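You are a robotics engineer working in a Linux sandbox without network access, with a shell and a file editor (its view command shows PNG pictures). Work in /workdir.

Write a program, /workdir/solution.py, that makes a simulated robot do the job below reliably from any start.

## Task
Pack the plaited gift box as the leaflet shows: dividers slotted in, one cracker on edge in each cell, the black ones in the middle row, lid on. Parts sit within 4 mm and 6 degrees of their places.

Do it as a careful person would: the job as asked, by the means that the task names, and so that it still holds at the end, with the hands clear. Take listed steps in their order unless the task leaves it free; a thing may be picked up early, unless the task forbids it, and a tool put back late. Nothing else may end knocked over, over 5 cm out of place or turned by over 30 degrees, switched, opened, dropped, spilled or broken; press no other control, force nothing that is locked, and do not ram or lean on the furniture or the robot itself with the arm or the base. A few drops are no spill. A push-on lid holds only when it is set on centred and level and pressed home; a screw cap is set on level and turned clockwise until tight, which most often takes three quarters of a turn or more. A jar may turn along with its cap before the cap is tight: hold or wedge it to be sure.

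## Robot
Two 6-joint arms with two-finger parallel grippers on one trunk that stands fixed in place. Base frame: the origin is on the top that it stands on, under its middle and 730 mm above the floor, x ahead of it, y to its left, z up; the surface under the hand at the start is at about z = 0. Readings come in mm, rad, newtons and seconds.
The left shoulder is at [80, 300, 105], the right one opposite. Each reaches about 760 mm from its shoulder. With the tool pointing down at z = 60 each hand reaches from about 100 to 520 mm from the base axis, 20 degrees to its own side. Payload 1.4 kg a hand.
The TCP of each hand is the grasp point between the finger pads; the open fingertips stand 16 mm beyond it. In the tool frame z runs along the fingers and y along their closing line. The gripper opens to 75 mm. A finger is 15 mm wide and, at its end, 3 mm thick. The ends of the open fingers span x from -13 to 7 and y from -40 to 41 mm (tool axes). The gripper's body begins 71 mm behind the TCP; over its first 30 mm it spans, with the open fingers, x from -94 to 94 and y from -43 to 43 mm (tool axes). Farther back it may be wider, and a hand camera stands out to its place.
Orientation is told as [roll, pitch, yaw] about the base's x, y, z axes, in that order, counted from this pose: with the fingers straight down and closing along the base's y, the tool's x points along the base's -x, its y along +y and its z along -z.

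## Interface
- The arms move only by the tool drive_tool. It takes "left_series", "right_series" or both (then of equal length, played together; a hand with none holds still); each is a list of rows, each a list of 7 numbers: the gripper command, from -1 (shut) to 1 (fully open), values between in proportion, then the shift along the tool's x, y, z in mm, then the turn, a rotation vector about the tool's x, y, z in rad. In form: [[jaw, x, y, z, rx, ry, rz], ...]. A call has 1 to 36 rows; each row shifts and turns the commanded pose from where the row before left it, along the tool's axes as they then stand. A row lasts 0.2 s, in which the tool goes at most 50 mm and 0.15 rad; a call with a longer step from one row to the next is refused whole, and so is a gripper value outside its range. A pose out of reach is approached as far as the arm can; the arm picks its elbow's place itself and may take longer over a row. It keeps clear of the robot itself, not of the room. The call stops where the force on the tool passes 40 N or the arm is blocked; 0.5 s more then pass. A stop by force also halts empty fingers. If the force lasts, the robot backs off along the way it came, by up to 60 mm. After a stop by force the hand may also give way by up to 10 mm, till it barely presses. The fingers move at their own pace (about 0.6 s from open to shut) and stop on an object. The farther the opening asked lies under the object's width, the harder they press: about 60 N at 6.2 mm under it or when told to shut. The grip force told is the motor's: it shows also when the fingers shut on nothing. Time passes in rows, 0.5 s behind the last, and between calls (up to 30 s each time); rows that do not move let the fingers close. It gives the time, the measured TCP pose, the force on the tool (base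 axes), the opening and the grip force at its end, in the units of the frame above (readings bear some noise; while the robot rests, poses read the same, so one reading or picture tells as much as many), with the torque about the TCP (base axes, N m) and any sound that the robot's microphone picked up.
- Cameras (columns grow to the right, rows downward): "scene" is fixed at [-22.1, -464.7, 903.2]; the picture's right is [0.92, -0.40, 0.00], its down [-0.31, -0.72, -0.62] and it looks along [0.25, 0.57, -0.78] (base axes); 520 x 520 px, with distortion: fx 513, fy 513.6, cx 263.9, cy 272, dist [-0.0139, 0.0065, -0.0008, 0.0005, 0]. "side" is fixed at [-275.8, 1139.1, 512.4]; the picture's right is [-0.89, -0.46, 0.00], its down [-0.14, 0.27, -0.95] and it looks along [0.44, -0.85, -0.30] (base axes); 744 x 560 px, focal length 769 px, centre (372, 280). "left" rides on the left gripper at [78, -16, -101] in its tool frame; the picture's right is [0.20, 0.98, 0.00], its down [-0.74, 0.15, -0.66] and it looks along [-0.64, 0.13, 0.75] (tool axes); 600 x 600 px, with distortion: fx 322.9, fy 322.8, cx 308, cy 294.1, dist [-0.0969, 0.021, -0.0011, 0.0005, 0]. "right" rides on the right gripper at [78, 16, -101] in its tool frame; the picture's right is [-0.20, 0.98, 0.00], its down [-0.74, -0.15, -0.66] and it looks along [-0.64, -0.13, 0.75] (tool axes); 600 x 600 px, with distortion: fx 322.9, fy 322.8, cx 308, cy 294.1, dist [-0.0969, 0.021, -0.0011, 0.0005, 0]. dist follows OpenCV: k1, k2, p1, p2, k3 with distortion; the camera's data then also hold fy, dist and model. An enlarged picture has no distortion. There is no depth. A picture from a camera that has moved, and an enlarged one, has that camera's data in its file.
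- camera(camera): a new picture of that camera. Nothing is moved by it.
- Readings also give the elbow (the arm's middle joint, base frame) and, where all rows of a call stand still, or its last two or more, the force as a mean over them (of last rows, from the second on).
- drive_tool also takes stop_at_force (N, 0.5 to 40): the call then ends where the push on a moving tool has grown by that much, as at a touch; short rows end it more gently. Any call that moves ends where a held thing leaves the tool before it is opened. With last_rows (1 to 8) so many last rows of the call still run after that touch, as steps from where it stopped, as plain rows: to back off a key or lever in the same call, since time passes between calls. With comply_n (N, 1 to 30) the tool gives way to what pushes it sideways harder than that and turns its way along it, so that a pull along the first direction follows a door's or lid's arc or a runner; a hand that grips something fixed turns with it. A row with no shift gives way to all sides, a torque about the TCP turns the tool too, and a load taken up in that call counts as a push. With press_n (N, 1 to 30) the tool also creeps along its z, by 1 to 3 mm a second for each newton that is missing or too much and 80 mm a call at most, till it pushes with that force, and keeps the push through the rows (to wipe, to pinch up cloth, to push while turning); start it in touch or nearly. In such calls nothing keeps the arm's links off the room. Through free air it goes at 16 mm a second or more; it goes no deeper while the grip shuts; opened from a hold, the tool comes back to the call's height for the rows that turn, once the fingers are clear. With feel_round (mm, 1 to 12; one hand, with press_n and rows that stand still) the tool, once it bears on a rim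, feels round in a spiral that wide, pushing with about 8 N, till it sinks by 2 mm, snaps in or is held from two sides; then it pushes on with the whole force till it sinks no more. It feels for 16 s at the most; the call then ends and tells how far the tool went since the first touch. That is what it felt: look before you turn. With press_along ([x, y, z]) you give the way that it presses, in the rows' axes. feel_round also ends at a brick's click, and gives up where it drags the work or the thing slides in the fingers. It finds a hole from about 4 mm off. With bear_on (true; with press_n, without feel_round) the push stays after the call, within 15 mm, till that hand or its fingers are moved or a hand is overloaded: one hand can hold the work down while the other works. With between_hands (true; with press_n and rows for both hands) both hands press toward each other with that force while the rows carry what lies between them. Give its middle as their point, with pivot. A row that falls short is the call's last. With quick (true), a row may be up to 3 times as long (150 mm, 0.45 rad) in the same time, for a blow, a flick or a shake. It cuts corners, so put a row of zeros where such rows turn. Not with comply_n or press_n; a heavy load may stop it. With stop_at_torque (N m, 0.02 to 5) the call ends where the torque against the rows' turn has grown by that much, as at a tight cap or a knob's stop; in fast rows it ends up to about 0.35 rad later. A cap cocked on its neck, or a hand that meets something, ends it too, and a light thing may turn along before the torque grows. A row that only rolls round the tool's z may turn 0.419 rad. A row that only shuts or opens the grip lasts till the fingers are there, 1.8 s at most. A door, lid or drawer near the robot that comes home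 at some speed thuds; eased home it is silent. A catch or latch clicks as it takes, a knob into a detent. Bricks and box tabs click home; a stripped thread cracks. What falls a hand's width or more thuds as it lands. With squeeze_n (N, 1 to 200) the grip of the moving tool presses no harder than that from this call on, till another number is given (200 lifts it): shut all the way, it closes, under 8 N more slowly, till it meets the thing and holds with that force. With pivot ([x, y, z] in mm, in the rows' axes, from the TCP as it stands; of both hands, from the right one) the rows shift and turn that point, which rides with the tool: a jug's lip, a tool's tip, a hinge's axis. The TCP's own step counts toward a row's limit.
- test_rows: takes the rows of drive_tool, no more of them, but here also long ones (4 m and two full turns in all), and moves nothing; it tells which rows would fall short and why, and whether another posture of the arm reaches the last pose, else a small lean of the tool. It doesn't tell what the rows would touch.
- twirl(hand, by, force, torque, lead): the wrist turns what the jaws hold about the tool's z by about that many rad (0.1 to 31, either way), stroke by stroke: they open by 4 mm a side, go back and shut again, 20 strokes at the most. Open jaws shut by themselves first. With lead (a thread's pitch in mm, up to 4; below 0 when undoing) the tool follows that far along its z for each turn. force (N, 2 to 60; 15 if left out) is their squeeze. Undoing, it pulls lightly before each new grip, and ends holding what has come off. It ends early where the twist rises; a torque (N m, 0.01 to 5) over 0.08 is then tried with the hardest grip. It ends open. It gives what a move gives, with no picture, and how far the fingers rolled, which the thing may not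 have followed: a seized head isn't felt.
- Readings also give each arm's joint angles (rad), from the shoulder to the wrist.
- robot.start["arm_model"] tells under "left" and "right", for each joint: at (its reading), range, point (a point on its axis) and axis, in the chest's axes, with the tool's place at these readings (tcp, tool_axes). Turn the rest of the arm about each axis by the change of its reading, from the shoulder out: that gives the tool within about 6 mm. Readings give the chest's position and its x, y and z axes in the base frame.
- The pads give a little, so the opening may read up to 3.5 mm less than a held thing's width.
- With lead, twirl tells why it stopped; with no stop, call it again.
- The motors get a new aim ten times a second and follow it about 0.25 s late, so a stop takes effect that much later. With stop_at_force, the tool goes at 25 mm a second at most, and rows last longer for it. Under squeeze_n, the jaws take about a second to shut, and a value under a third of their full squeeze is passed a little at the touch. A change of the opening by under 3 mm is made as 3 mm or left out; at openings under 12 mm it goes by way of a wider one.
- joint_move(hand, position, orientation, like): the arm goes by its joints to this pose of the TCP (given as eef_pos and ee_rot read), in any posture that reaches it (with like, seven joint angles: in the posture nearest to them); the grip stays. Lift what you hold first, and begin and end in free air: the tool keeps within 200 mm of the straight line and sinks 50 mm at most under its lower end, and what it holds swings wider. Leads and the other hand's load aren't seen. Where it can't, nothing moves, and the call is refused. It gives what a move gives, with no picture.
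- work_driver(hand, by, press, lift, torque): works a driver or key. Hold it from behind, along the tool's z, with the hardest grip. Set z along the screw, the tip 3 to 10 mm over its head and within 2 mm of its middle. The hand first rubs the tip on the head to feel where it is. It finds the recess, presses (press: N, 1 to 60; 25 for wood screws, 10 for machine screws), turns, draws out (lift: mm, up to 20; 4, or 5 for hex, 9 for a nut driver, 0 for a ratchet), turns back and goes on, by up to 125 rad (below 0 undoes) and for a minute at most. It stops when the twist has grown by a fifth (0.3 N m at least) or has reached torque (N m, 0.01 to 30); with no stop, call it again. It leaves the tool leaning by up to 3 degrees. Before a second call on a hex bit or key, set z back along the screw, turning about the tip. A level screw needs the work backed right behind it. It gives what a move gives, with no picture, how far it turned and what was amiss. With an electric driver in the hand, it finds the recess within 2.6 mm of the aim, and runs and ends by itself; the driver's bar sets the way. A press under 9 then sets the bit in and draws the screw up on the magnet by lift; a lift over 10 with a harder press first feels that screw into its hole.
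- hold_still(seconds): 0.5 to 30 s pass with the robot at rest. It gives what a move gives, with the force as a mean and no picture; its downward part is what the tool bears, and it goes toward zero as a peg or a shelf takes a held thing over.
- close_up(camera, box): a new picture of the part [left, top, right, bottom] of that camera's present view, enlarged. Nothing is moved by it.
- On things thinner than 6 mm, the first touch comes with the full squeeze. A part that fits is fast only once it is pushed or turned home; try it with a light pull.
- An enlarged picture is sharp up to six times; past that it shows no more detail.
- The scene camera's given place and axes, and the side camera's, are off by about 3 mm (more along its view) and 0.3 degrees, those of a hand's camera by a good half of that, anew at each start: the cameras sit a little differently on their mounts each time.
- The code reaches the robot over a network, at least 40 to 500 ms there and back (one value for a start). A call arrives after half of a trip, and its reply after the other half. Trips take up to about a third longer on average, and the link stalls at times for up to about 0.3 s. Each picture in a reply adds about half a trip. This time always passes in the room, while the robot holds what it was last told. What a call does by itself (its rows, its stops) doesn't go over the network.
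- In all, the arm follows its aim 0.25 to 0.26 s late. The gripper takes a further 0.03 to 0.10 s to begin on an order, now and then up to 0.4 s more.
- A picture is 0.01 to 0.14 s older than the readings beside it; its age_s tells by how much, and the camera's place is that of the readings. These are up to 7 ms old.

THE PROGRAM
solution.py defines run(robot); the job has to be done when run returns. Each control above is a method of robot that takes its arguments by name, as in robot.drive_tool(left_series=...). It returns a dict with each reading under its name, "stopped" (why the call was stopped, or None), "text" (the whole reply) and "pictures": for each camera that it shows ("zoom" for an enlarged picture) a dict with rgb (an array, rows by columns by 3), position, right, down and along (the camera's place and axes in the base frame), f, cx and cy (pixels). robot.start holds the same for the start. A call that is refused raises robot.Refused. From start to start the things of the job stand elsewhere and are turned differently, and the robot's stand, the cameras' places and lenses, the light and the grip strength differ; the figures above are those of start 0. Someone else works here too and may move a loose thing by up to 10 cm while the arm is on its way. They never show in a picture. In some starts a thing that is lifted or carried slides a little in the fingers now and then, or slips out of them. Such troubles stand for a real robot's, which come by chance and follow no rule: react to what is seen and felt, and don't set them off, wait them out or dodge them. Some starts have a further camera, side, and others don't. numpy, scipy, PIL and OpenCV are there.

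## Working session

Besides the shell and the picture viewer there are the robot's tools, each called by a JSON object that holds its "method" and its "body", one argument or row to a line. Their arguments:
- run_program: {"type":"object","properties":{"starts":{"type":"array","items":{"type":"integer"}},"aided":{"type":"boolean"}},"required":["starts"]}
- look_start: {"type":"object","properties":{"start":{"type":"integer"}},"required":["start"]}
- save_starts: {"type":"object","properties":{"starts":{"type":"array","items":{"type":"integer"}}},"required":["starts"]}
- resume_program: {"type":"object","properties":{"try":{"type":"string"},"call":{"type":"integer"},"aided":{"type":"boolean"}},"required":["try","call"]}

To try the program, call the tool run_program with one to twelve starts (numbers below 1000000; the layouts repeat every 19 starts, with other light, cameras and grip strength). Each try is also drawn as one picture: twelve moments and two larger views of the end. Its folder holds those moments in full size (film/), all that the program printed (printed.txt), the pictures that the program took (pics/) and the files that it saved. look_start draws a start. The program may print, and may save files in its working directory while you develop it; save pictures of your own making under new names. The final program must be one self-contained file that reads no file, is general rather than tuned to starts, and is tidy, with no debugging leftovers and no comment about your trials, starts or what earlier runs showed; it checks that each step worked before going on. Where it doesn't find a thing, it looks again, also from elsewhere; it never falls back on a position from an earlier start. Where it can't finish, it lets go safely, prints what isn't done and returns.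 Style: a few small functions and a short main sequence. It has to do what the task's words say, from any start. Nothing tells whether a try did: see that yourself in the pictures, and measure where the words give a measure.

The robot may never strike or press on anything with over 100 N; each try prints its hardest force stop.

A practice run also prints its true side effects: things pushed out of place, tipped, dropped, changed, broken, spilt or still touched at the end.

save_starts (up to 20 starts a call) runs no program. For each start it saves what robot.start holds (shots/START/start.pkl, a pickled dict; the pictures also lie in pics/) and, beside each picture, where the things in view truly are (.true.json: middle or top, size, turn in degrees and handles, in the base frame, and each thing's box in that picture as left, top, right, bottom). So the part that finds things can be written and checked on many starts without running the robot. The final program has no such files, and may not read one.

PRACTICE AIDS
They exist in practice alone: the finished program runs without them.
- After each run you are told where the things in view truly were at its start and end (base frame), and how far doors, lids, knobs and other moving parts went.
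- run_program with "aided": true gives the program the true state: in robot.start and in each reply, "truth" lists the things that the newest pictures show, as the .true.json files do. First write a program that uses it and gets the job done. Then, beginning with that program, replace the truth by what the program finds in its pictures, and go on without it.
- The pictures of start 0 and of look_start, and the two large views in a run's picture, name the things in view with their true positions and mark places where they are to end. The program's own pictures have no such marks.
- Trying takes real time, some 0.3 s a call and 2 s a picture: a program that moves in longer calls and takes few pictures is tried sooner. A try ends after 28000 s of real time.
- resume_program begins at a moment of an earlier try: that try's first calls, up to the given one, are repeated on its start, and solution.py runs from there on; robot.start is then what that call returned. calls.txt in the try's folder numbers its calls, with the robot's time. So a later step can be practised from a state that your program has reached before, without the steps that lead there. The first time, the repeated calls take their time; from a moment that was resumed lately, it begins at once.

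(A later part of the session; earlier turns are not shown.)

```bash
cd /workdir/dev; ls; cat build.sh; wc -l p*.py dbg.py; cat p1*.py p2*.py
```

```text
an1.py
b1.py
b2.py
b3.py
b4.py
bench.py
build.sh
c4.pkl
c5.pkl
dbg.py
drops.py
ex1.py
ex2.py
ex3.py
ex4.py
ex5.py
ex6.py
exp1.py
f1.py
f2.py
f3.py
f4.py
f5.py
f6.py
f7.py
feas.py
fing.pkl
fit0.py
fit1.py
gt.pkl
kin.py
layouts.py
models0.py
mont.py
mv0.py
o0
o1
old1
p1_geom.py
p2_models.py
p3_vision.py
p4_arm.py
p5_plan.py
p6_job.py
patch1.py
ref006.pkl
rep.py
res.py
sv.py
t1.py
t10.py
t11.py
t12.py
t13.py
t14.py
t15.py
t16.py
t17.py
t18.py
t19.py
t2.py
t20.py
t3.py
t4.py
t5.py
t6.py
t7.py
t8.py
t9.py
t_fing.py
t_loc.py
t_one.py
t_put.py
vt.py
x_collect.py
x_collect2.py
x_loc.py
x_pinch.py
#!/bin/bash
cd /workdir/dev
if [ "$1" = clean ]; then cat p1_geom.py p2_models.py p3_vision.py p4_arm.py p5_plan.py p6_job.py | grep -v '^ *note(\|^ *scene_shot(' > ../solution.py
else cat p1_geom.py p2_models.py p3_vision.py p4_arm.py p5_plan.py dbg.py p6_job.py "$@" > ../solution.py; fi
python3 -m py_compile ../solution.py && wc -l ../solution.py
   86 p1_geom.py
  190 p2_models.py
  251 p3_vision.py
  212 p4_arm.py
  159 p5_plan.py
  210 p6_job.py
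    3 patch1.py
  109 dbg.py
 1220 total
"""Packs the plaited gift box: long dividers, short divider, black, yellow and pink crackers, lid.

Every thing has a small model of coloured convex parts. The scene camera finds the things; the hand
camera fits the same models before each grip and while a part is lowered, because the arm's own
readings are too rough for the slots. Lengths are in mm, angles in rad, poses are 4 x 4 matrices.
"""
import collections
import functools
import itertools

import cv2
import numpy as np
from scipy.ndimage import gaussian_filter1d
from scipy.spatial import ConvexHull
from scipy.spatial.transform import Rotation

inv = np.linalg.inv
norm = np.linalg.norm


class Trouble(Exception):
    """A step did not work out."""


class Lost(Trouble):
    """The thing given as its argument is not where it was last seen."""


class Slipped(Trouble):
    """The part has left the fingers, at the spot given as its argument."""


# ---------------------------------------------------------------- poses

def frame(shift=(0, 0, 0), turn=(0, 0, 0)):
    pose = np.eye(4)
    pose[:3, :3] = cv2.Rodrigues(np.array(turn, float))[0]
    pose[:3, 3] = shift
    return pose


def upright(shift, yaw):
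    return frame(shift, (0, 0, yaw))


def above(pose, height):
    return frame((0, 0, height)) @ pose


def turn_of(pose):
    return Rotation.from_matrix(pose[:3, :3]).as_rotvec()


def yaw_of(pose):
    return np.arctan2(pose[1, 0], pose[0, 0])


def levelled(pose, height=0.0):
    return upright((*pose[:2, 3], height), yaw_of(pose))


def mapped(pose, points):
    return np.asarray(points, float) @ pose[:3, :3].T + pose[:3, 3]


def gap(pose, other, points):
    """How far these points of a thing at pose lie from those at the other pose, at most."""
    return norm(mapped(pose, points) - mapped(other, points), axis=1).max()


def frames(shifts, turns):
    poses = np.tile(np.eye(4), (len(shifts), 1, 1))
    poses[:, :3, 3], poses[:, :3, :3] = shifts, turns.as_matrix()
    return poses


def scatter(spot, reach, count):
    """Poses turned anyhow, within reach of a spot."""
    random = np.random.default_rng(0)
    return frames(spot + random.uniform(-1, 1, (count, 3)) * reach, Rotation.random(count, random))


BOTH_WAYS = (np.eye(4), upright((0, 0, 0), np.pi))
DOWN = frame(turn=(0, np.pi, 0))


# ---------------------------------------------------------------- models of the things

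# Colours are log(red / green), log(green / blue) and a quarter of log(green).
COLOUR = {name: np.array(value) for name, value in dict(
    table=(0.25, 0.22, 1.12), straw=(0.14, 0.42, 1.28), red=(0.85, 0.20, 1.02), cream=(0.05, 0.11, 1.30),
    brown=(0.42, 0.45, 1.18), oak=(0.30, 0.36, 1.13), black=(0.35, 0.03, 0.95), yellow=(0.15, 0.55, 1.30),
    pink=(0.50, 0.12, 1.25), grey=(0.02, 0.0, 1.03), dark=(0.25, 0.22, 0.9), shade=(0.30, 0.30, 0.85)).items()}
MIX = np.float32([[1, 0, 0], [-1, 1, 0.25], [0, -1, 0]])

# How a part looks, in evened colours and grain: the mean and the spread.
LOOKS = {'black': ((0.40, 0.14, -0.45, -0.10), (0.055, 0.075, 0.10, 0.06)),
         'yellow': ((0.31, 0.73, -0.04, -0.105), (0.075, 0.10, 0.115, 0.045)),
         'pink': ((0.75, 0.26, -0.12, -0.11), (0.14, 0.065, 0.115, 0.04)),
         'long': ((0.18, 0.31, 0.03, -0.225), (0.065, 0.10, 0.17, 0.075)),
         'short': ((0.50, 0.43, -0.28, -0.2), (0.045, 0.065, 0.10, 0.05)),
         'lid': ((0.38, 0.53, -0.04, -0.16), (0.17, 0.09, 0.16, 0.045))}


def faces(hull):
    return np.unique(hull.equations.round(5) + 0.0, axis=0).astype(np.float32)


def skin(hull, count):
    """Points spread evenly over a hull, and their normals."""
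    facets = hull.points[hull.simplices]
    areas = norm(np.cross(facets[:, 1] - facets[:, 0], facets[:, 2] - facets[:, 0]), axis=1)
    shares = (np.arange(int(count))[:, None] * (0.8192, 0.6710, 0.5497) + 0.5) % 1
    index = np.searchsorted(np.cumsum(areas) / areas.sum(), shares[:, 0])
    a, b = np.sqrt(shares[:, 1:2]), shares[:, 2:]
    return (1 - a) * facets[index, 0] + a * (1 - b) * facets[index, 1] + a * b * facets[index, 2], hull.equations[index, :3]


class Shape:
    """Convex parts with their colours, points along their edges and round their red tiles, and a cloud all over them."""

    def __init__(self, parts, tiles=()):
        self.corners = np.vstack([corners for corners, _ in parts])
        self.middle = (self.corners.min(0) + self.corners.max(0)) / 2
        self.parts, edges, skins = [], [], []
        for corners, colour in parts:
            hull = ConvexHull(corners)
            planes = hull.equations
            self.parts.append((faces(hull), COLOUR[colour]))
            skins.append(skin(hull, hull.area / 50)[0])
            edges += [(*corners[np.intersect1d(hull.simplices[i], hull.simplices[j])], np.zeros(3))
                      for i, row in enumerate(hull.neighbors) for j in row
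                      if j > i and planes[i, :3] @ planes[j, :3] < 0.99]
        edges += [(tile[i - 1], tile[i], (tile[i - 2] - tile[i - 1]) / 2) for tile in tiles for i in range(4)]
        marks = []
        for a, b, inward in edges:
            count = max(3, int(norm(b - a) / 3))
            marks += [(a + (b - a) * (i + 0.5) / count, (b - a) / norm(b - a), inward) for i in range(count)]
        self.points, self.tangents, self.inward = np.array(marks).transpose(1, 0, 2)
        self.cloud = np.vstack([self.points[::2], *skins])


class Thing:
    """A thing at its present pose. Its holder is what it stands in, or the thing itself."""

    def __init__(self, name, shape, pose):
        self.name, self.shape, self.pose, self.holder = name, shape, pose, self

    def corners(self):
        return mapped(self.pose, self.shape.corners)

    def middle(self):
        return mapped(self.pose, self.shape.middle)


def cuboid(x, y, z):
    return np.array(list(itertools.product(x, y, z)), float)


def slab(a, b, z):
    return cuboid((-a, a), (-b, b), z)


def walls(a, b, thick, z):
    return [wall for s in (-1, 1) for wall in (cuboid((-a, a), (s * b, s * (b - thick)), z),
                                               cuboid((s * a, s * (a - thick)), (-b, b), z))]


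def plate(outline, half=1.5):
    return np.array([(x, y, z) for x, z in outline for y in (-half, half)], float)


def painted(colour, solids):
    return [(solid, colour) for solid in solids]


def red_tiles(corner, across, up, columns, rows, phase=1):
    """The whole red tiles of a twill panel: the third strip from each side; on walls only the level ones."""
    spans = [(i, j, 2, 1) for j in (2, rows - 3) for i in range(columns - 1) if (i - j) % 4 == phase]
    if rows > 8:
        spans = [span for span in spans if 2 < span[0] < columns - 4]
        spans += [(i, j, 1, 2) for i in (2, columns - 3) for j in range(3, rows - 4) if (i - j + 1) % 4 == phase]
    steps = np.array([np.divide(across, columns), np.divide(up, rows)])
    return [corner + np.array([(i, j), (i + w, j), (i + w, j + h), (i, j + h)]) @ steps for i, j, w, h in spans]


def wall_tiles(a, b, thick, z, columns, inside=False):
    """Red tiles on the outer or the inner faces of four walls."""
    x, y, up = (thick - a, thick - b, z[1] - z[0]) if inside else (a, b, z[1] - z[0])
    return [tile for s in (-1, 1) for tile in
            red_tiles((-a * s, -y * s, z[0]), (2 * a * s, 0, 0), (0, 0, up), columns[0], 8)
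            + red_tiles((-x * s, (b - thick) * s, z[0]), (0, 2 * (thick - b) * s, 0), (0, 0, up), columns[1], 8)]


TABLE_MIDDLE, TABLE_REACH, EASELS = np.array([305, 0, 30]), np.array([245, 750, 30]), 550
FLOOR, LEDGE, RIM, RADIUS = 9.5, 41.0, 58.0, 33.5
JIG = Shape(painted('oak', [slab(104.5, 76, (0, 6))] + [stop * (s, s, 1) for s in (-1, 1) for stop in (
    cuboid((-59, 59), (56, 75.5), (6, 18)), cuboid((84, 103), (-39.5, 39.5), (6, 18)))]))
BOX = Shape(painted('straw', walls(83, 55, 4, (6, RIM)) + walls(88, 60, 5, (LEDGE - 6, LEDGE)) + [slab(82, 54, (6, FLOOR))]),
            red_tiles((-83, -55, FLOOR), (166, 0, 0), (0, 110, 0), 28, 18, phase=3)
            + wall_tiles(83.25, 55.25, 4.25, (FLOOR, 57.3), (28, 17)) + wall_tiles(83, 55, 4, (FLOOR, 57.3), (28, 17), inside=True))
LID = Shape(painted('straw', [slab(87, 59, (0, 47)), slab(38.5, 8, (59, 71))]
                    + [cuboid((22 * s, 34 * s), (-6, 6), (47, 59)) for s in (-1, 1)]),
            red_tiles((-87, -59, 47.25), (174, 0, 0), (0, 118, 0), 29, 20) + wall_tiles(87.25, 59.25, 3.25, (-0.5, 43.5), (29, 19)))
LONG = Shape(painted('cream', [plate([(2, 0), (75, 0), (78, 3), (78, 41), (75, 44), (5, 44), (2, 40)]) * (s, 1, 1)
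                               for s in (-1, 1)] + [slab(2, 1.5, (0, 22))]))
SHORT = Shape(painted('brown', [plate([(-50, 22), (50, 22), (50, 41), (47, 44), (-47, 44), (-50, 41)]),
                                slab(15.5, 1.5, (0, 22))]
                      + [plate([(19.5, 0), (47, 0), (50, 3), (50, 22), (19.5, 22)]) * (s, 1, 1) for s in (-1, 1)]))
BLOCK = Shape(painted('oak', [cuboid((-50, 50), y, (0, 16.2)) * (1, s, 1) for y in ((2, 36), (40, 55)) for s in (-1, 1)])
              + painted('shade', [slab(49, 2, (0, 14)) + (0, y, 0) for y in (-38, 0, 38)]))
STAND = Shape(painted('straw', walls(39.8, 72, 3.9, (0, 34.3)) + [slab(39, 70, (0, 5))]
                      + [slab(39, 1.5, (0, 34.3)) + (0, y, 0) for y in (-42, -14, 14, 42)]))
CIRCLE = np.array([(np.cos(a), np.sin(a)) for a in np.arange(0.5, 12) * np.pi / 6])
CRACKER = {colour: Shape([(np.vstack([plate(33 * CIRCLE, 6), plate(29 * CIRCLE, 10.5)]), colour)]) for colour in ('black', 'yellow', 'pink')}
DIVIDERS = ('long', 'short')

# What is sought on the table: how many of it, and the ways in which it may be filled.
SOUGHT = {
    'block': (1, [[('block', BLOCK, 0, 0), ('short', SHORT, -38, 5), ('long', LONG, 0, 5), ('long', LONG, 38, 5)]]),
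    'stand': (2, [[('stand', STAND, 0, 0)] + [(colour, CRACKER[colour], y, 5 + RADIUS) for colour, y in zip(CRACKER, places)]
                  for places in ((-56, 0, 56), (0, 56, -56), (-56, 56, 0))]),
    'box': (1, [[('box', BOX, 0, 0), ('jig', JIG, 0, 0)]]),
    'lid': (1, [[('lid', LID, 0, 0)]])}

# The leaflet's steps: a part's name and its place in the box, whose y points away from the robot.
STEPS = ([('long', frame((0, y, FLOOR))) for y in (17.5, -17.5)] + [('short', upright((0, 0, FLOOR), np.pi / 2))]
         + [(colour, frame((x, y, FLOOR + RADIUS))) for colour, y in (('black', 0), ('yellow', 35), ('pink', -35))
            for x in (-40.25, 40.25)] + [('lid', frame((0, 0, LEDGE)))])

# The places in which a holder keeps a part upright.
SEATS = ([('stand', name, frame((0, y, 5 + RADIUS))) for name in CRACKER for y in range(-56, 57, 28)]
         + [('block', name, frame((0, y, 5))) for name in DIVIDERS for y in (-38, 0, 38)]
         + [('box', other, place) for name, place in STEPS for other in (CRACKER if name in CRACKER else [name])])

# A grip, in the part's axes: the hand's pose, its way back, the part's width there, the opening on the way in,
# whether the part can be packed so, and its merit.
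Grip = collections.namedtuple('Grip', 'pose back width opening packs merit')


def grips(spots, width, tilts=(-0.3, 0, 0.3), packs=False):
    """Grips with the fingertips at these poses, whose y is the closing line and whose z is the way back."""
    return [Grip(way @ spot @ frame(turn=(0, -tilt, 0)) @ DOWN @ frame((1.5, 0, -16)), (way @ spot)[:3, 2], width,
                 min(width + slack, 75), packs, slack / 30 - abs(tilt - 0.2 * packs))
            for way in BOTH_WAYS for spot in spots for tilt in tilts for slack in (20, 10)]


def either_end(x, y, z, turn):
    return [frame((end * x, y, z), turn) @ way for end in (-1, 1) for way in BOTH_WAYS]


def divider_grips(x, z, tilt, half):
    """By the faces from above; else by the edges, or by the faces from below or from an end."""
    return (grips([frame((x, 0, z))], 3, np.arange(-0.1, tilt + 0.01, 0.05), packs=True)
            + grips(either_end(half * 0.72, 5.5, 22, (np.pi / 2, 0, 0)), 44)
            + grips(either_end(half * 0.7, 0, 17, (0, np.pi, 0)), 3)
            + grips([frame((half - 18, 0, 22), (0, np.pi / 2, 0)) @ way for way in BOTH_WAYS], 3))


# How a part is handled: its grips, the opening at which it is let go, the height over its place at which it begins
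# to enter, and the turns that leave it the same.
Handling = collections.namedtuple('Handling', 'grips release entry spins', defaults=[[np.eye(4)]])
HANDLING = {'long': Handling(divider_grips(-8, 27, 0.5, 78), 13, 49), 'short': Handling(divider_grips(0, 33, 0.35, 50), 13, 48),
            'lid': Handling(grips([frame((0, 0, 55))], 16, np.arange(-0.1, 0.61, 0.05), packs=True)
                            + grips([frame((0, 57.5, 20), (0, np.pi, 0)) @ way for way in BOTH_WAYS], 3), 30, RIM - LEDGE),
            **dict.fromkeys(CRACKER, Handling(grips([frame((0, 0, 16))], 23, np.arange(-0.35, 0.61, 0.05), packs=True)
                                              + grips([frame((0, 8, 0), (np.pi / 2, 0, 0))], 2 * RADIUS), 27, 44,
                                              [frame(turn=(0, turn, 0)) for turn in np.arange(12) * np.pi / 6]))}

# The lid goes on with one corner first: its height, how far it stands out at that corner, and its share of the slant.
LID_WAY = [(height, 1.5, 1) for height in (52, 45, 39, 34, 29, 25, 22)] + [
    (20.5, 0.3, 1), (19, -0.5, 1), (15, -0.5, 1), (11, -0.3, 0.6), (8, 0, 0.2), (5, 0, 0)]
# Where a part is tried again, along and across its place, when it does not go in.
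OFFSETS = [(0, 0), (0, 0), (2, 0), (-2, 0), (1, 1.5), (-1, -1.5), (-1, 1.5), (1, -1.5), (3.5, 0), (-3.5, 0)]
```

```bash
cd /workdir/dev; cat p3*.py
```

```text
# ---------------------------------------------------------------- seeing

def camera_pose(picture):
    pose = frame(picture['position'])
    pose[:3, :3] = Rotation.from_matrix(np.c_[picture['right'], picture['down'], picture['along']]).as_matrix()
    return pose


class View:
    """A picture in the colours of COLOUR, its camera, and a mask of what the robot hides."""

    def __init__(self, picture):
        self.pose = camera_pose(picture)
        self.lens = np.array([[picture['f'], 0, picture['cx'] - 0.5],
                              [0, picture.get('fy', picture['f']), picture['cy'] - 0.5], [0, 0, 1]])
        logs = np.log(cv2.GaussianBlur(picture['rgb'].astype(np.float32), (0, 0), 0.7) + 6)
        self.colours = logs @ MIX
        self.clear = np.ones(logs.shape[:2], np.uint8)

    def pixels(self, points):
        seen = (points - self.pose[:3, 3]) @ (self.pose[:3, :3] @ self.lens.T)
        return seen[..., :2] / np.maximum(seen[..., 2:], 1.0)

    def rays(self, pixels):
        return np.c_[pixels, np.ones(len(pixels))] @ inv(self.lens).T @ self.pose[:3, :3].T

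    def hide(self, solids):
        for corners in solids:
            cv2.fillConvexPoly(self.clear, cv2.convexHull(self.pixels(corners).clip(-9e3, 9e3).astype(np.int32)), 0)

    def shows(self, pixels):
        return pick(self.clear, pixels, cv2.INTER_NEAREST, cv2.BORDER_CONSTANT) > 0


def pick(image, pixels, blend=cv2.INTER_LINEAR, border=cv2.BORDER_REPLICATE):
    grid = pixels.astype(np.float32).reshape(len(pixels), -1, 2)
    return cv2.remap(image, grid, None, blend, borderMode=border).reshape(pixels.shape[:-1] + image.shape[2:])


def cast(view, things, pixels):
    """Depth and colour that the models give at these pixels."""
    rays = view.rays(pixels)
    depth = np.full(len(rays), np.inf, np.float32)
    colour = np.tile(COLOUR['table'], (len(rays), 1))
    for thing in things:
        axes = thing.pose[:3, :3]
        eye, local = (view.pose[:3, 3] - thing.pose[:3, 3]) @ axes, (rays @ axes).T.astype(np.float32)
        for planes, paint in thing.shape.parts:
            slope = planes[:, :3] @ local + np.float32(1e-9)
            cross = -(planes[:, :3] @ eye + planes[:, 3]).astype(np.float32)[:, None] / slope
            entries = np.where(slope < 0, cross, 0)
            entry = entries.max(0)
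            hit = np.flatnonzero((entry > 0) & (entry < np.where(slope > 0, cross, np.inf).min(0)) & (entry < depth))
            depth[hit], colour[hit] = entry[hit], paint
            colour[hit, 2] += 0.1 * (planes[entries[:, hit].argmax(0), :3] @ axes[2] - 1)
    return depth, colour


def visible_edges(view, group, others):
    """Edge points of the group that should show: place, pixel, tangent, normal and the colour step across."""
    points = np.vstack([mapped(thing.pose, thing.shape.points) for thing in group])
    tangents = np.vstack([thing.shape.tangents @ thing.pose[:3, :3].T for thing in group])
    inward = np.vstack([thing.shape.inward @ thing.pose[:3, :3].T for thing in group])
    pixels, things = view.pixels(points), [*group, *others]
    keep = view.shows(pixels)
    keep[keep] = cast(view, things, pixels[keep])[0] > (points[keep] - view.pose[:3, 3]) @ view.pose[:3, 2] - 1
    points, pixels, inward = points[keep], pixels[keep], inward[keep]
    along = view.pixels(points + tangents[keep]) - pixels
    normal = along[:, ::-1] * (1, -1) / (norm(along, axis=1, keepdims=True) + 1e-9)
    step = cast(view, things, pixels + 1.2 * normal)[1] - cast(view, things, pixels - 1.2 * normal)[1]
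    side = ((view.pixels(points + inward) - pixels) * normal).sum(1, keepdims=True)
    step = np.where(inward.any(1, keepdims=True), np.sign(side) * (abs(side) > 1) * (COLOUR['red'] - COLOUR['straw']), step)
    keep = norm(step, axis=1) > 0.05
    return points[keep], pixels[keep], along[keep], normal[keep], step[keep]


def edge_profiles(view, pixels, along, normal, step, reach):
    """Across each edge point: offsets, the size of the expected colour step there, and how like it that is."""
    offsets = np.arange(-reach - 1, reach + 1.1, 0.5)
    line = pixels[:, None] + normal[:, None] * offsets[:, None]
    colours = sum(pick(view.colours, line + shift * along[:, None]) for shift in (-0.7, 0, 0.7)) / 3
    change, size = colours[:, 4:] - colours[:, :-4], norm(step, axis=1, keepdims=True)
    strength = np.einsum('nkc,nc->nk', change, step / size).clip(0)
    likeness = np.tanh(2 * strength / np.maximum(size, 0.15)) * strength ** 2 / ((change ** 2).sum(2) + 1e-5)
    return offsets[2:-2], strength, likeness * view.shows(line[:, 2:-2])


def search_edges(offsets, likeness, gain, done, blurs):
    """The best of many small pose changes, each drawn toward the edges near it."""
    rows, squares = np.arange(len(gain)), np.einsum('ni,nj->nij', gain, gain).reshape(-1, 36)
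    trials = np.random.default_rng(0).normal(size=(2000, 6)) * 0.8
    for blur, count in zip(blurs, (50, 20, 8)):
        mass = gaussian_filter1d(likeness, 2 * blur, axis=1, mode='constant') + 1e-6
        middle = gaussian_filter1d(likeness * offsets, 2 * blur, axis=1, mode='constant') / mass
        for _ in range(12):
            index = np.rint((trials @ gain.T - offsets[0]) * 2).astype(int).clip(0, len(offsets) - 1)
            index = index[np.argsort(-mass[rows, index].sum(1))[:count]]
            weight, hold = mass[rows, index] / mass[rows, index].mean(1, keepdims=True), 4 * blur ** 2
            trials = np.linalg.solve((weight @ squares).reshape(-1, 6, 6) + hold * np.eye(6),
                                     ((weight * middle[rows, index]) @ gain - hold * done)[..., None])[..., 0]
    return trials[0]


def settle_edges(offsets, strength, likeness, gain, done):
    """The pose change that lays the edge points on the nearest peaks, by robust least squares."""
    before, here, after = strength[:, :-2], strength[:, 1:-1], strength[:, 2:]
    peak = (here >= after) & (here > before)
    places = offsets[1:-1] + 0.25 * peak * (after - before) / np.maximum(2 * here - after - before, 1e-6)
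    change, rows = np.zeros(6), np.arange(len(gain))
    for width in np.repeat(np.geomspace(offsets[-1] / 2, 0.7, 4), 3):
        weights = (likeness[:, 1:-1] * peak / (1 + ((places - (gain @ change)[:, None]) / width) ** 2)) ** 2
        best = weights.argmax(1)
        weighted = gain * weights[rows, best, None]
        change = np.linalg.solve(weighted.T @ gain + np.eye(6), places[rows, best] @ weighted - done)
    return change


def moved(group, motion):
    return [Thing(thing.name, thing.shape, motion @ thing.pose) for thing in group]


def fit(view, group, others, pivot, spread, tries=1, blur=1.5):
    """Lays the group's edges on the picture. Returns the motion that does so and a score from 0 to 1.

    spread is how far the group may be off, as shifts and turns along the axes of pivot.
    """
    def motion(amount):
        return pivot @ frame(*(amount * spread).reshape(2, 3)) @ inv(pivot)

    def refine(done):
        for stage in range(4):
            now = motion(done)
            points, pixels, along, normal, step = visible_edges(view, moved(group, now), others)
            if len(points) < 12:
                return 0.0, done
            gain = np.array([((view.pixels(mapped(motion(done + nudge) @ inv(now), points)) - pixels) * normal).sum(1)
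                             for nudge in 0.01 * np.eye(6)]).T / 0.01
            reach = round(np.clip(2.5 * np.percentile(norm(gain, axis=1), 80), 6, 90) if stage == 0 else blur * (5 - stage))
            offsets, strength, likeness = edge_profiles(view, pixels, along, normal, step, reach)
            weight = np.minimum(norm(step, axis=1, keepdims=True) / 0.25, 1)
            likeness = likeness * weight
            change = (search_edges(offsets, likeness, gain, done, blur * np.array([3.3, 2, 1])) if stage == 0
                      else settle_edges(offsets, strength, likeness, gain, done))
            done = done + change
        return (likeness * (abs(offsets - (gain @ change)[:, None]) <= blur / 2)).max(1).sum() / weight.sum(), done

    starts = np.random.default_rng(1).normal(size=(tries, 6)) * 0.7 * np.sign(np.arange(tries))[:, None]
    score, done = max(map(refine, starts), key=lambda result: result[0] - 0.001 * result[1] @ result[1])
    return motion(done), score


def resemblance(view, soft, group, others=(), shifts=np.zeros((1, 3))):
    """For each shift of the group, how like its colours the softened picture is there, from -1 to 1."""
    outline = view.pixels(np.vstack([thing.corners() for thing in group]))
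    middle, half = (outline.max(0) + outline.min(0)) / 2, np.ptp(outline, axis=0) * 0.55
    pixels = middle + half * ((np.arange(220)[:, None] * (0.7549, 0.5698) + 0.5) % 1 * 2 - 1)
    rays, eye = view.rays(pixels), view.pose[:3, 3]
    depth, colour = cast(view, [*group, *others], pixels)
    points = eye + rays * np.minimum(depth, eye[2] / np.maximum(-rays[:, 2], 0.1))[:, None]
    spots = view.pixels(points + shifts[:, None])
    shown = view.shows(spots)[..., None].astype(np.float32)
    seen, model = (shown * (values - (shown * values).sum(1, keepdims=True) / (shown.sum(1, keepdims=True) + 1e-3))
                   for values in (pick(soft, spots), colour.astype(np.float32)))
    return 2 * (seen * model).sum((1, 2)) / ((seen ** 2 + model ** 2 + 0.05 * (1 - shown)).sum((1, 2)) + 1e-3)


def scan(view, group, centres, others=()):
    """Seeks an upright group within 100 mm of the centres. Returns its likeliest places as (score, group)."""
    distance = norm(np.mean(centres, axis=0) - view.pose[:3, 3])
    soft = cv2.GaussianBlur(view.colours, (0, 0), 3.5 * view.lens[0, 0] / distance)
    shifts, guesses, tried, found = cuboid(np.arange(-96, 97, 12), np.arange(-96, 97, 12), [0]), [], [], []
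    for centre, yaw in itertools.product(centres, np.arange(24) * np.pi / 12):
        pose = upright(centre, yaw)
        scores = resemblance(view, soft, moved(group, pose @ inv(group[0].pose)), shifts=shifts)
        guesses.append((scores.max(), frame(shifts[scores.argmax()]) @ pose))
    for _, pose in sorted(guesses, key=lambda guess: -guess[0]):
        if len(tried) < 16 and all(norm((pose - other)[:2] * (60, 60, 0, 1)) > 35 for other in tried):
            tried.append(pose)
            guess = moved(group, pose @ inv(group[0].pose))
            motion, score = fit(view, guess, others, pose, np.array([8, 8, 1, 0.004, 0.004, 0.14]), tries=2)
            guess = moved(guess, levelled(motion @ pose) @ inv(pose))
            found.append((score + resemblance(view, soft, guess, others)[0] / 4, guess))
    return found


def evened(colours):
    """Colours with the cameras' bleaching of bright places undone."""
    return np.log(-np.log(1 - np.exp(colours @ inv(MIX)).clip(1, 258) / 266)) @ MIX


def likelihood(seen, mean, spread):
    return -5 * np.log1p((((seen - mean) / spread) ** 2).sum(-1) / 6) - np.log(spread).sum(-1)


def evidence(view, part, others):
    """At half size: how much each pixel speaks for a part and against the other things, and the depth of those."""
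    light = view.colours[..., 2]
    grain = cv2.medianBlur(cv2.GaussianBlur(abs(light - cv2.GaussianBlur(light, (0, 0), 3)), (0, 0), 2), 5)
    seen = np.dstack([evened(cv2.GaussianBlur(view.colours, (0, 0), 1.5)), np.log(9 * grain + 0.05) / 10])[::2, ::2]
    pixels = 2.0 * np.indices(seen.shape[:2])[::-1].reshape(2, -1).T
    depth, known, rays = (values.reshape(seen.shape[:2] + (-1,)) for values in (*cast(view, others, pixels), view.rays(pixels)))
    ground = view.pose[:3, 3] + rays * np.minimum(depth, view.pose[2, 3] / np.maximum(-rays[..., 2:], 0.01))
    valid = (view.clear[::2, ::2] > 0) & (abs(ground - TABLE_MIDDLE) < TABLE_REACH)[..., :2].all(2)
    surfaces, rest = (known @ (100, 10, 20)).round(), np.full(valid.shape, 2.3)
    if valid.any():
        seen[..., :3] -= np.median((seen[..., :3] - evened(known))[valid], axis=0)
    guessed = cast(view, [part], pixels)[0].reshape(valid.shape) < depth[..., 0]
    look, spread = np.array(LOOKS[part.name])
    if (guessed & valid).sum() > 50:
        look = look + (np.median(seen[guessed & valid], axis=0) - look).clip(-spread, spread)
    own = likelihood(seen, look, spread)
    bare = valid & (cv2.dilate(np.uint8(guessed), np.ones((3, 3))) == 0)
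    for surface in np.unique(surfaces[bare]):
        samples, near = seen[bare & (surfaces == surface)], cv2.dilate(np.uint8(surfaces == surface), np.ones((5, 5))) > 0
        mean = np.median(samples, axis=0)
        spread = np.hypot(1.48 * np.median(abs(samples - mean), axis=0), 0.03)
        rest[near] = np.maximum(rest[near], likelihood(seen[near], mean, spread))
    return view, np.float32(np.dstack([valid * np.tanh((own - rest) / 2), np.minimum(depth, 9e3)]))


def coverage(view, clue, spots, normals):
    """For each set of points on a hull, how much of the evidence they cover, from about -1 to 1."""
    rays = spots - view.pose[:3, 3]
    like, behind = pick(clue, view.pixels(spots) / 2, border=cv2.BORDER_CONSTANT).transpose(2, 0, 1)
    area = (-(normals * rays).sum(2)).clip(0) / norm(rays, axis=2)
    return 4 * (like * area * (rays @ view.pose[:3, 2] < behind + 4)).mean(1)


def hunt(clues, shape, seeds, spread, obstacles=()):
    """The pose near one of the seeds at which a shape's outline fits the evidence best, and a score.

    The rows of spread are the shifts and turns by which it may be off. It has to rest on the table or the obstacles.
    """
    hull, random = ConvexHull(shape.corners - shape.middle), np.random.default_rng(0)
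    (points, normals), planes = skin(hull, 2000), faces(hull)
    seeds, amounts = np.array(seeds) @ frame(shape.middle), np.zeros((len(seeds), 6))
    for keep, step, count in np.geomspace((min(60 + len(seeds) / 50, 600), 1, 30), (15, 0.05, 2000), 16):
        poses = seeds @ frames((amounts @ spread)[:, :3], Rotation.from_rotvec((amounts @ spread)[:, 3:]))
        lowest = (poses[:, 2, :3] @ hull.points.T).min(1)
        poses[:, 2, 3] = np.maximum(poses[:, 2, 3], -lowest - 1)
        axes, places = poses[:, :3, :3], poses[:, None, :3, 3]
        spots, facing = (vectors[:int(count)] @ axes.transpose(0, 2, 1) for vectors in (points, normals))
        scores = np.mean([coverage(*clue, spots + places, facing) for clue in clues], axis=0) - 0.0005 * (amounts ** 2).sum(1)
        if len(obstacles) and len(poses) < 2000:
            room = (np.float32((obstacles - places) @ axes) @ planes[:, :3].T + planes[:, 3]).max(2)
            scores -= 0.003 * (-room - 0.5).clip(0, 4).sum(1) + 0.01 * (np.minimum(room.min(1), poses[:, 2, 3] + lowest) - 2).clip(0)
        best = np.repeat(np.resize(np.argsort(-scores)[:int(keep)], int(keep)), 8)
        seeds, amounts = seeds[best], amounts[best] + random.normal(size=(len(best), 6)) * step * (np.arange(len(best)) % 8 / 5)[:, None]
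    return poses[best[0]] @ frame(-shape.middle), scores[best[0]]
```

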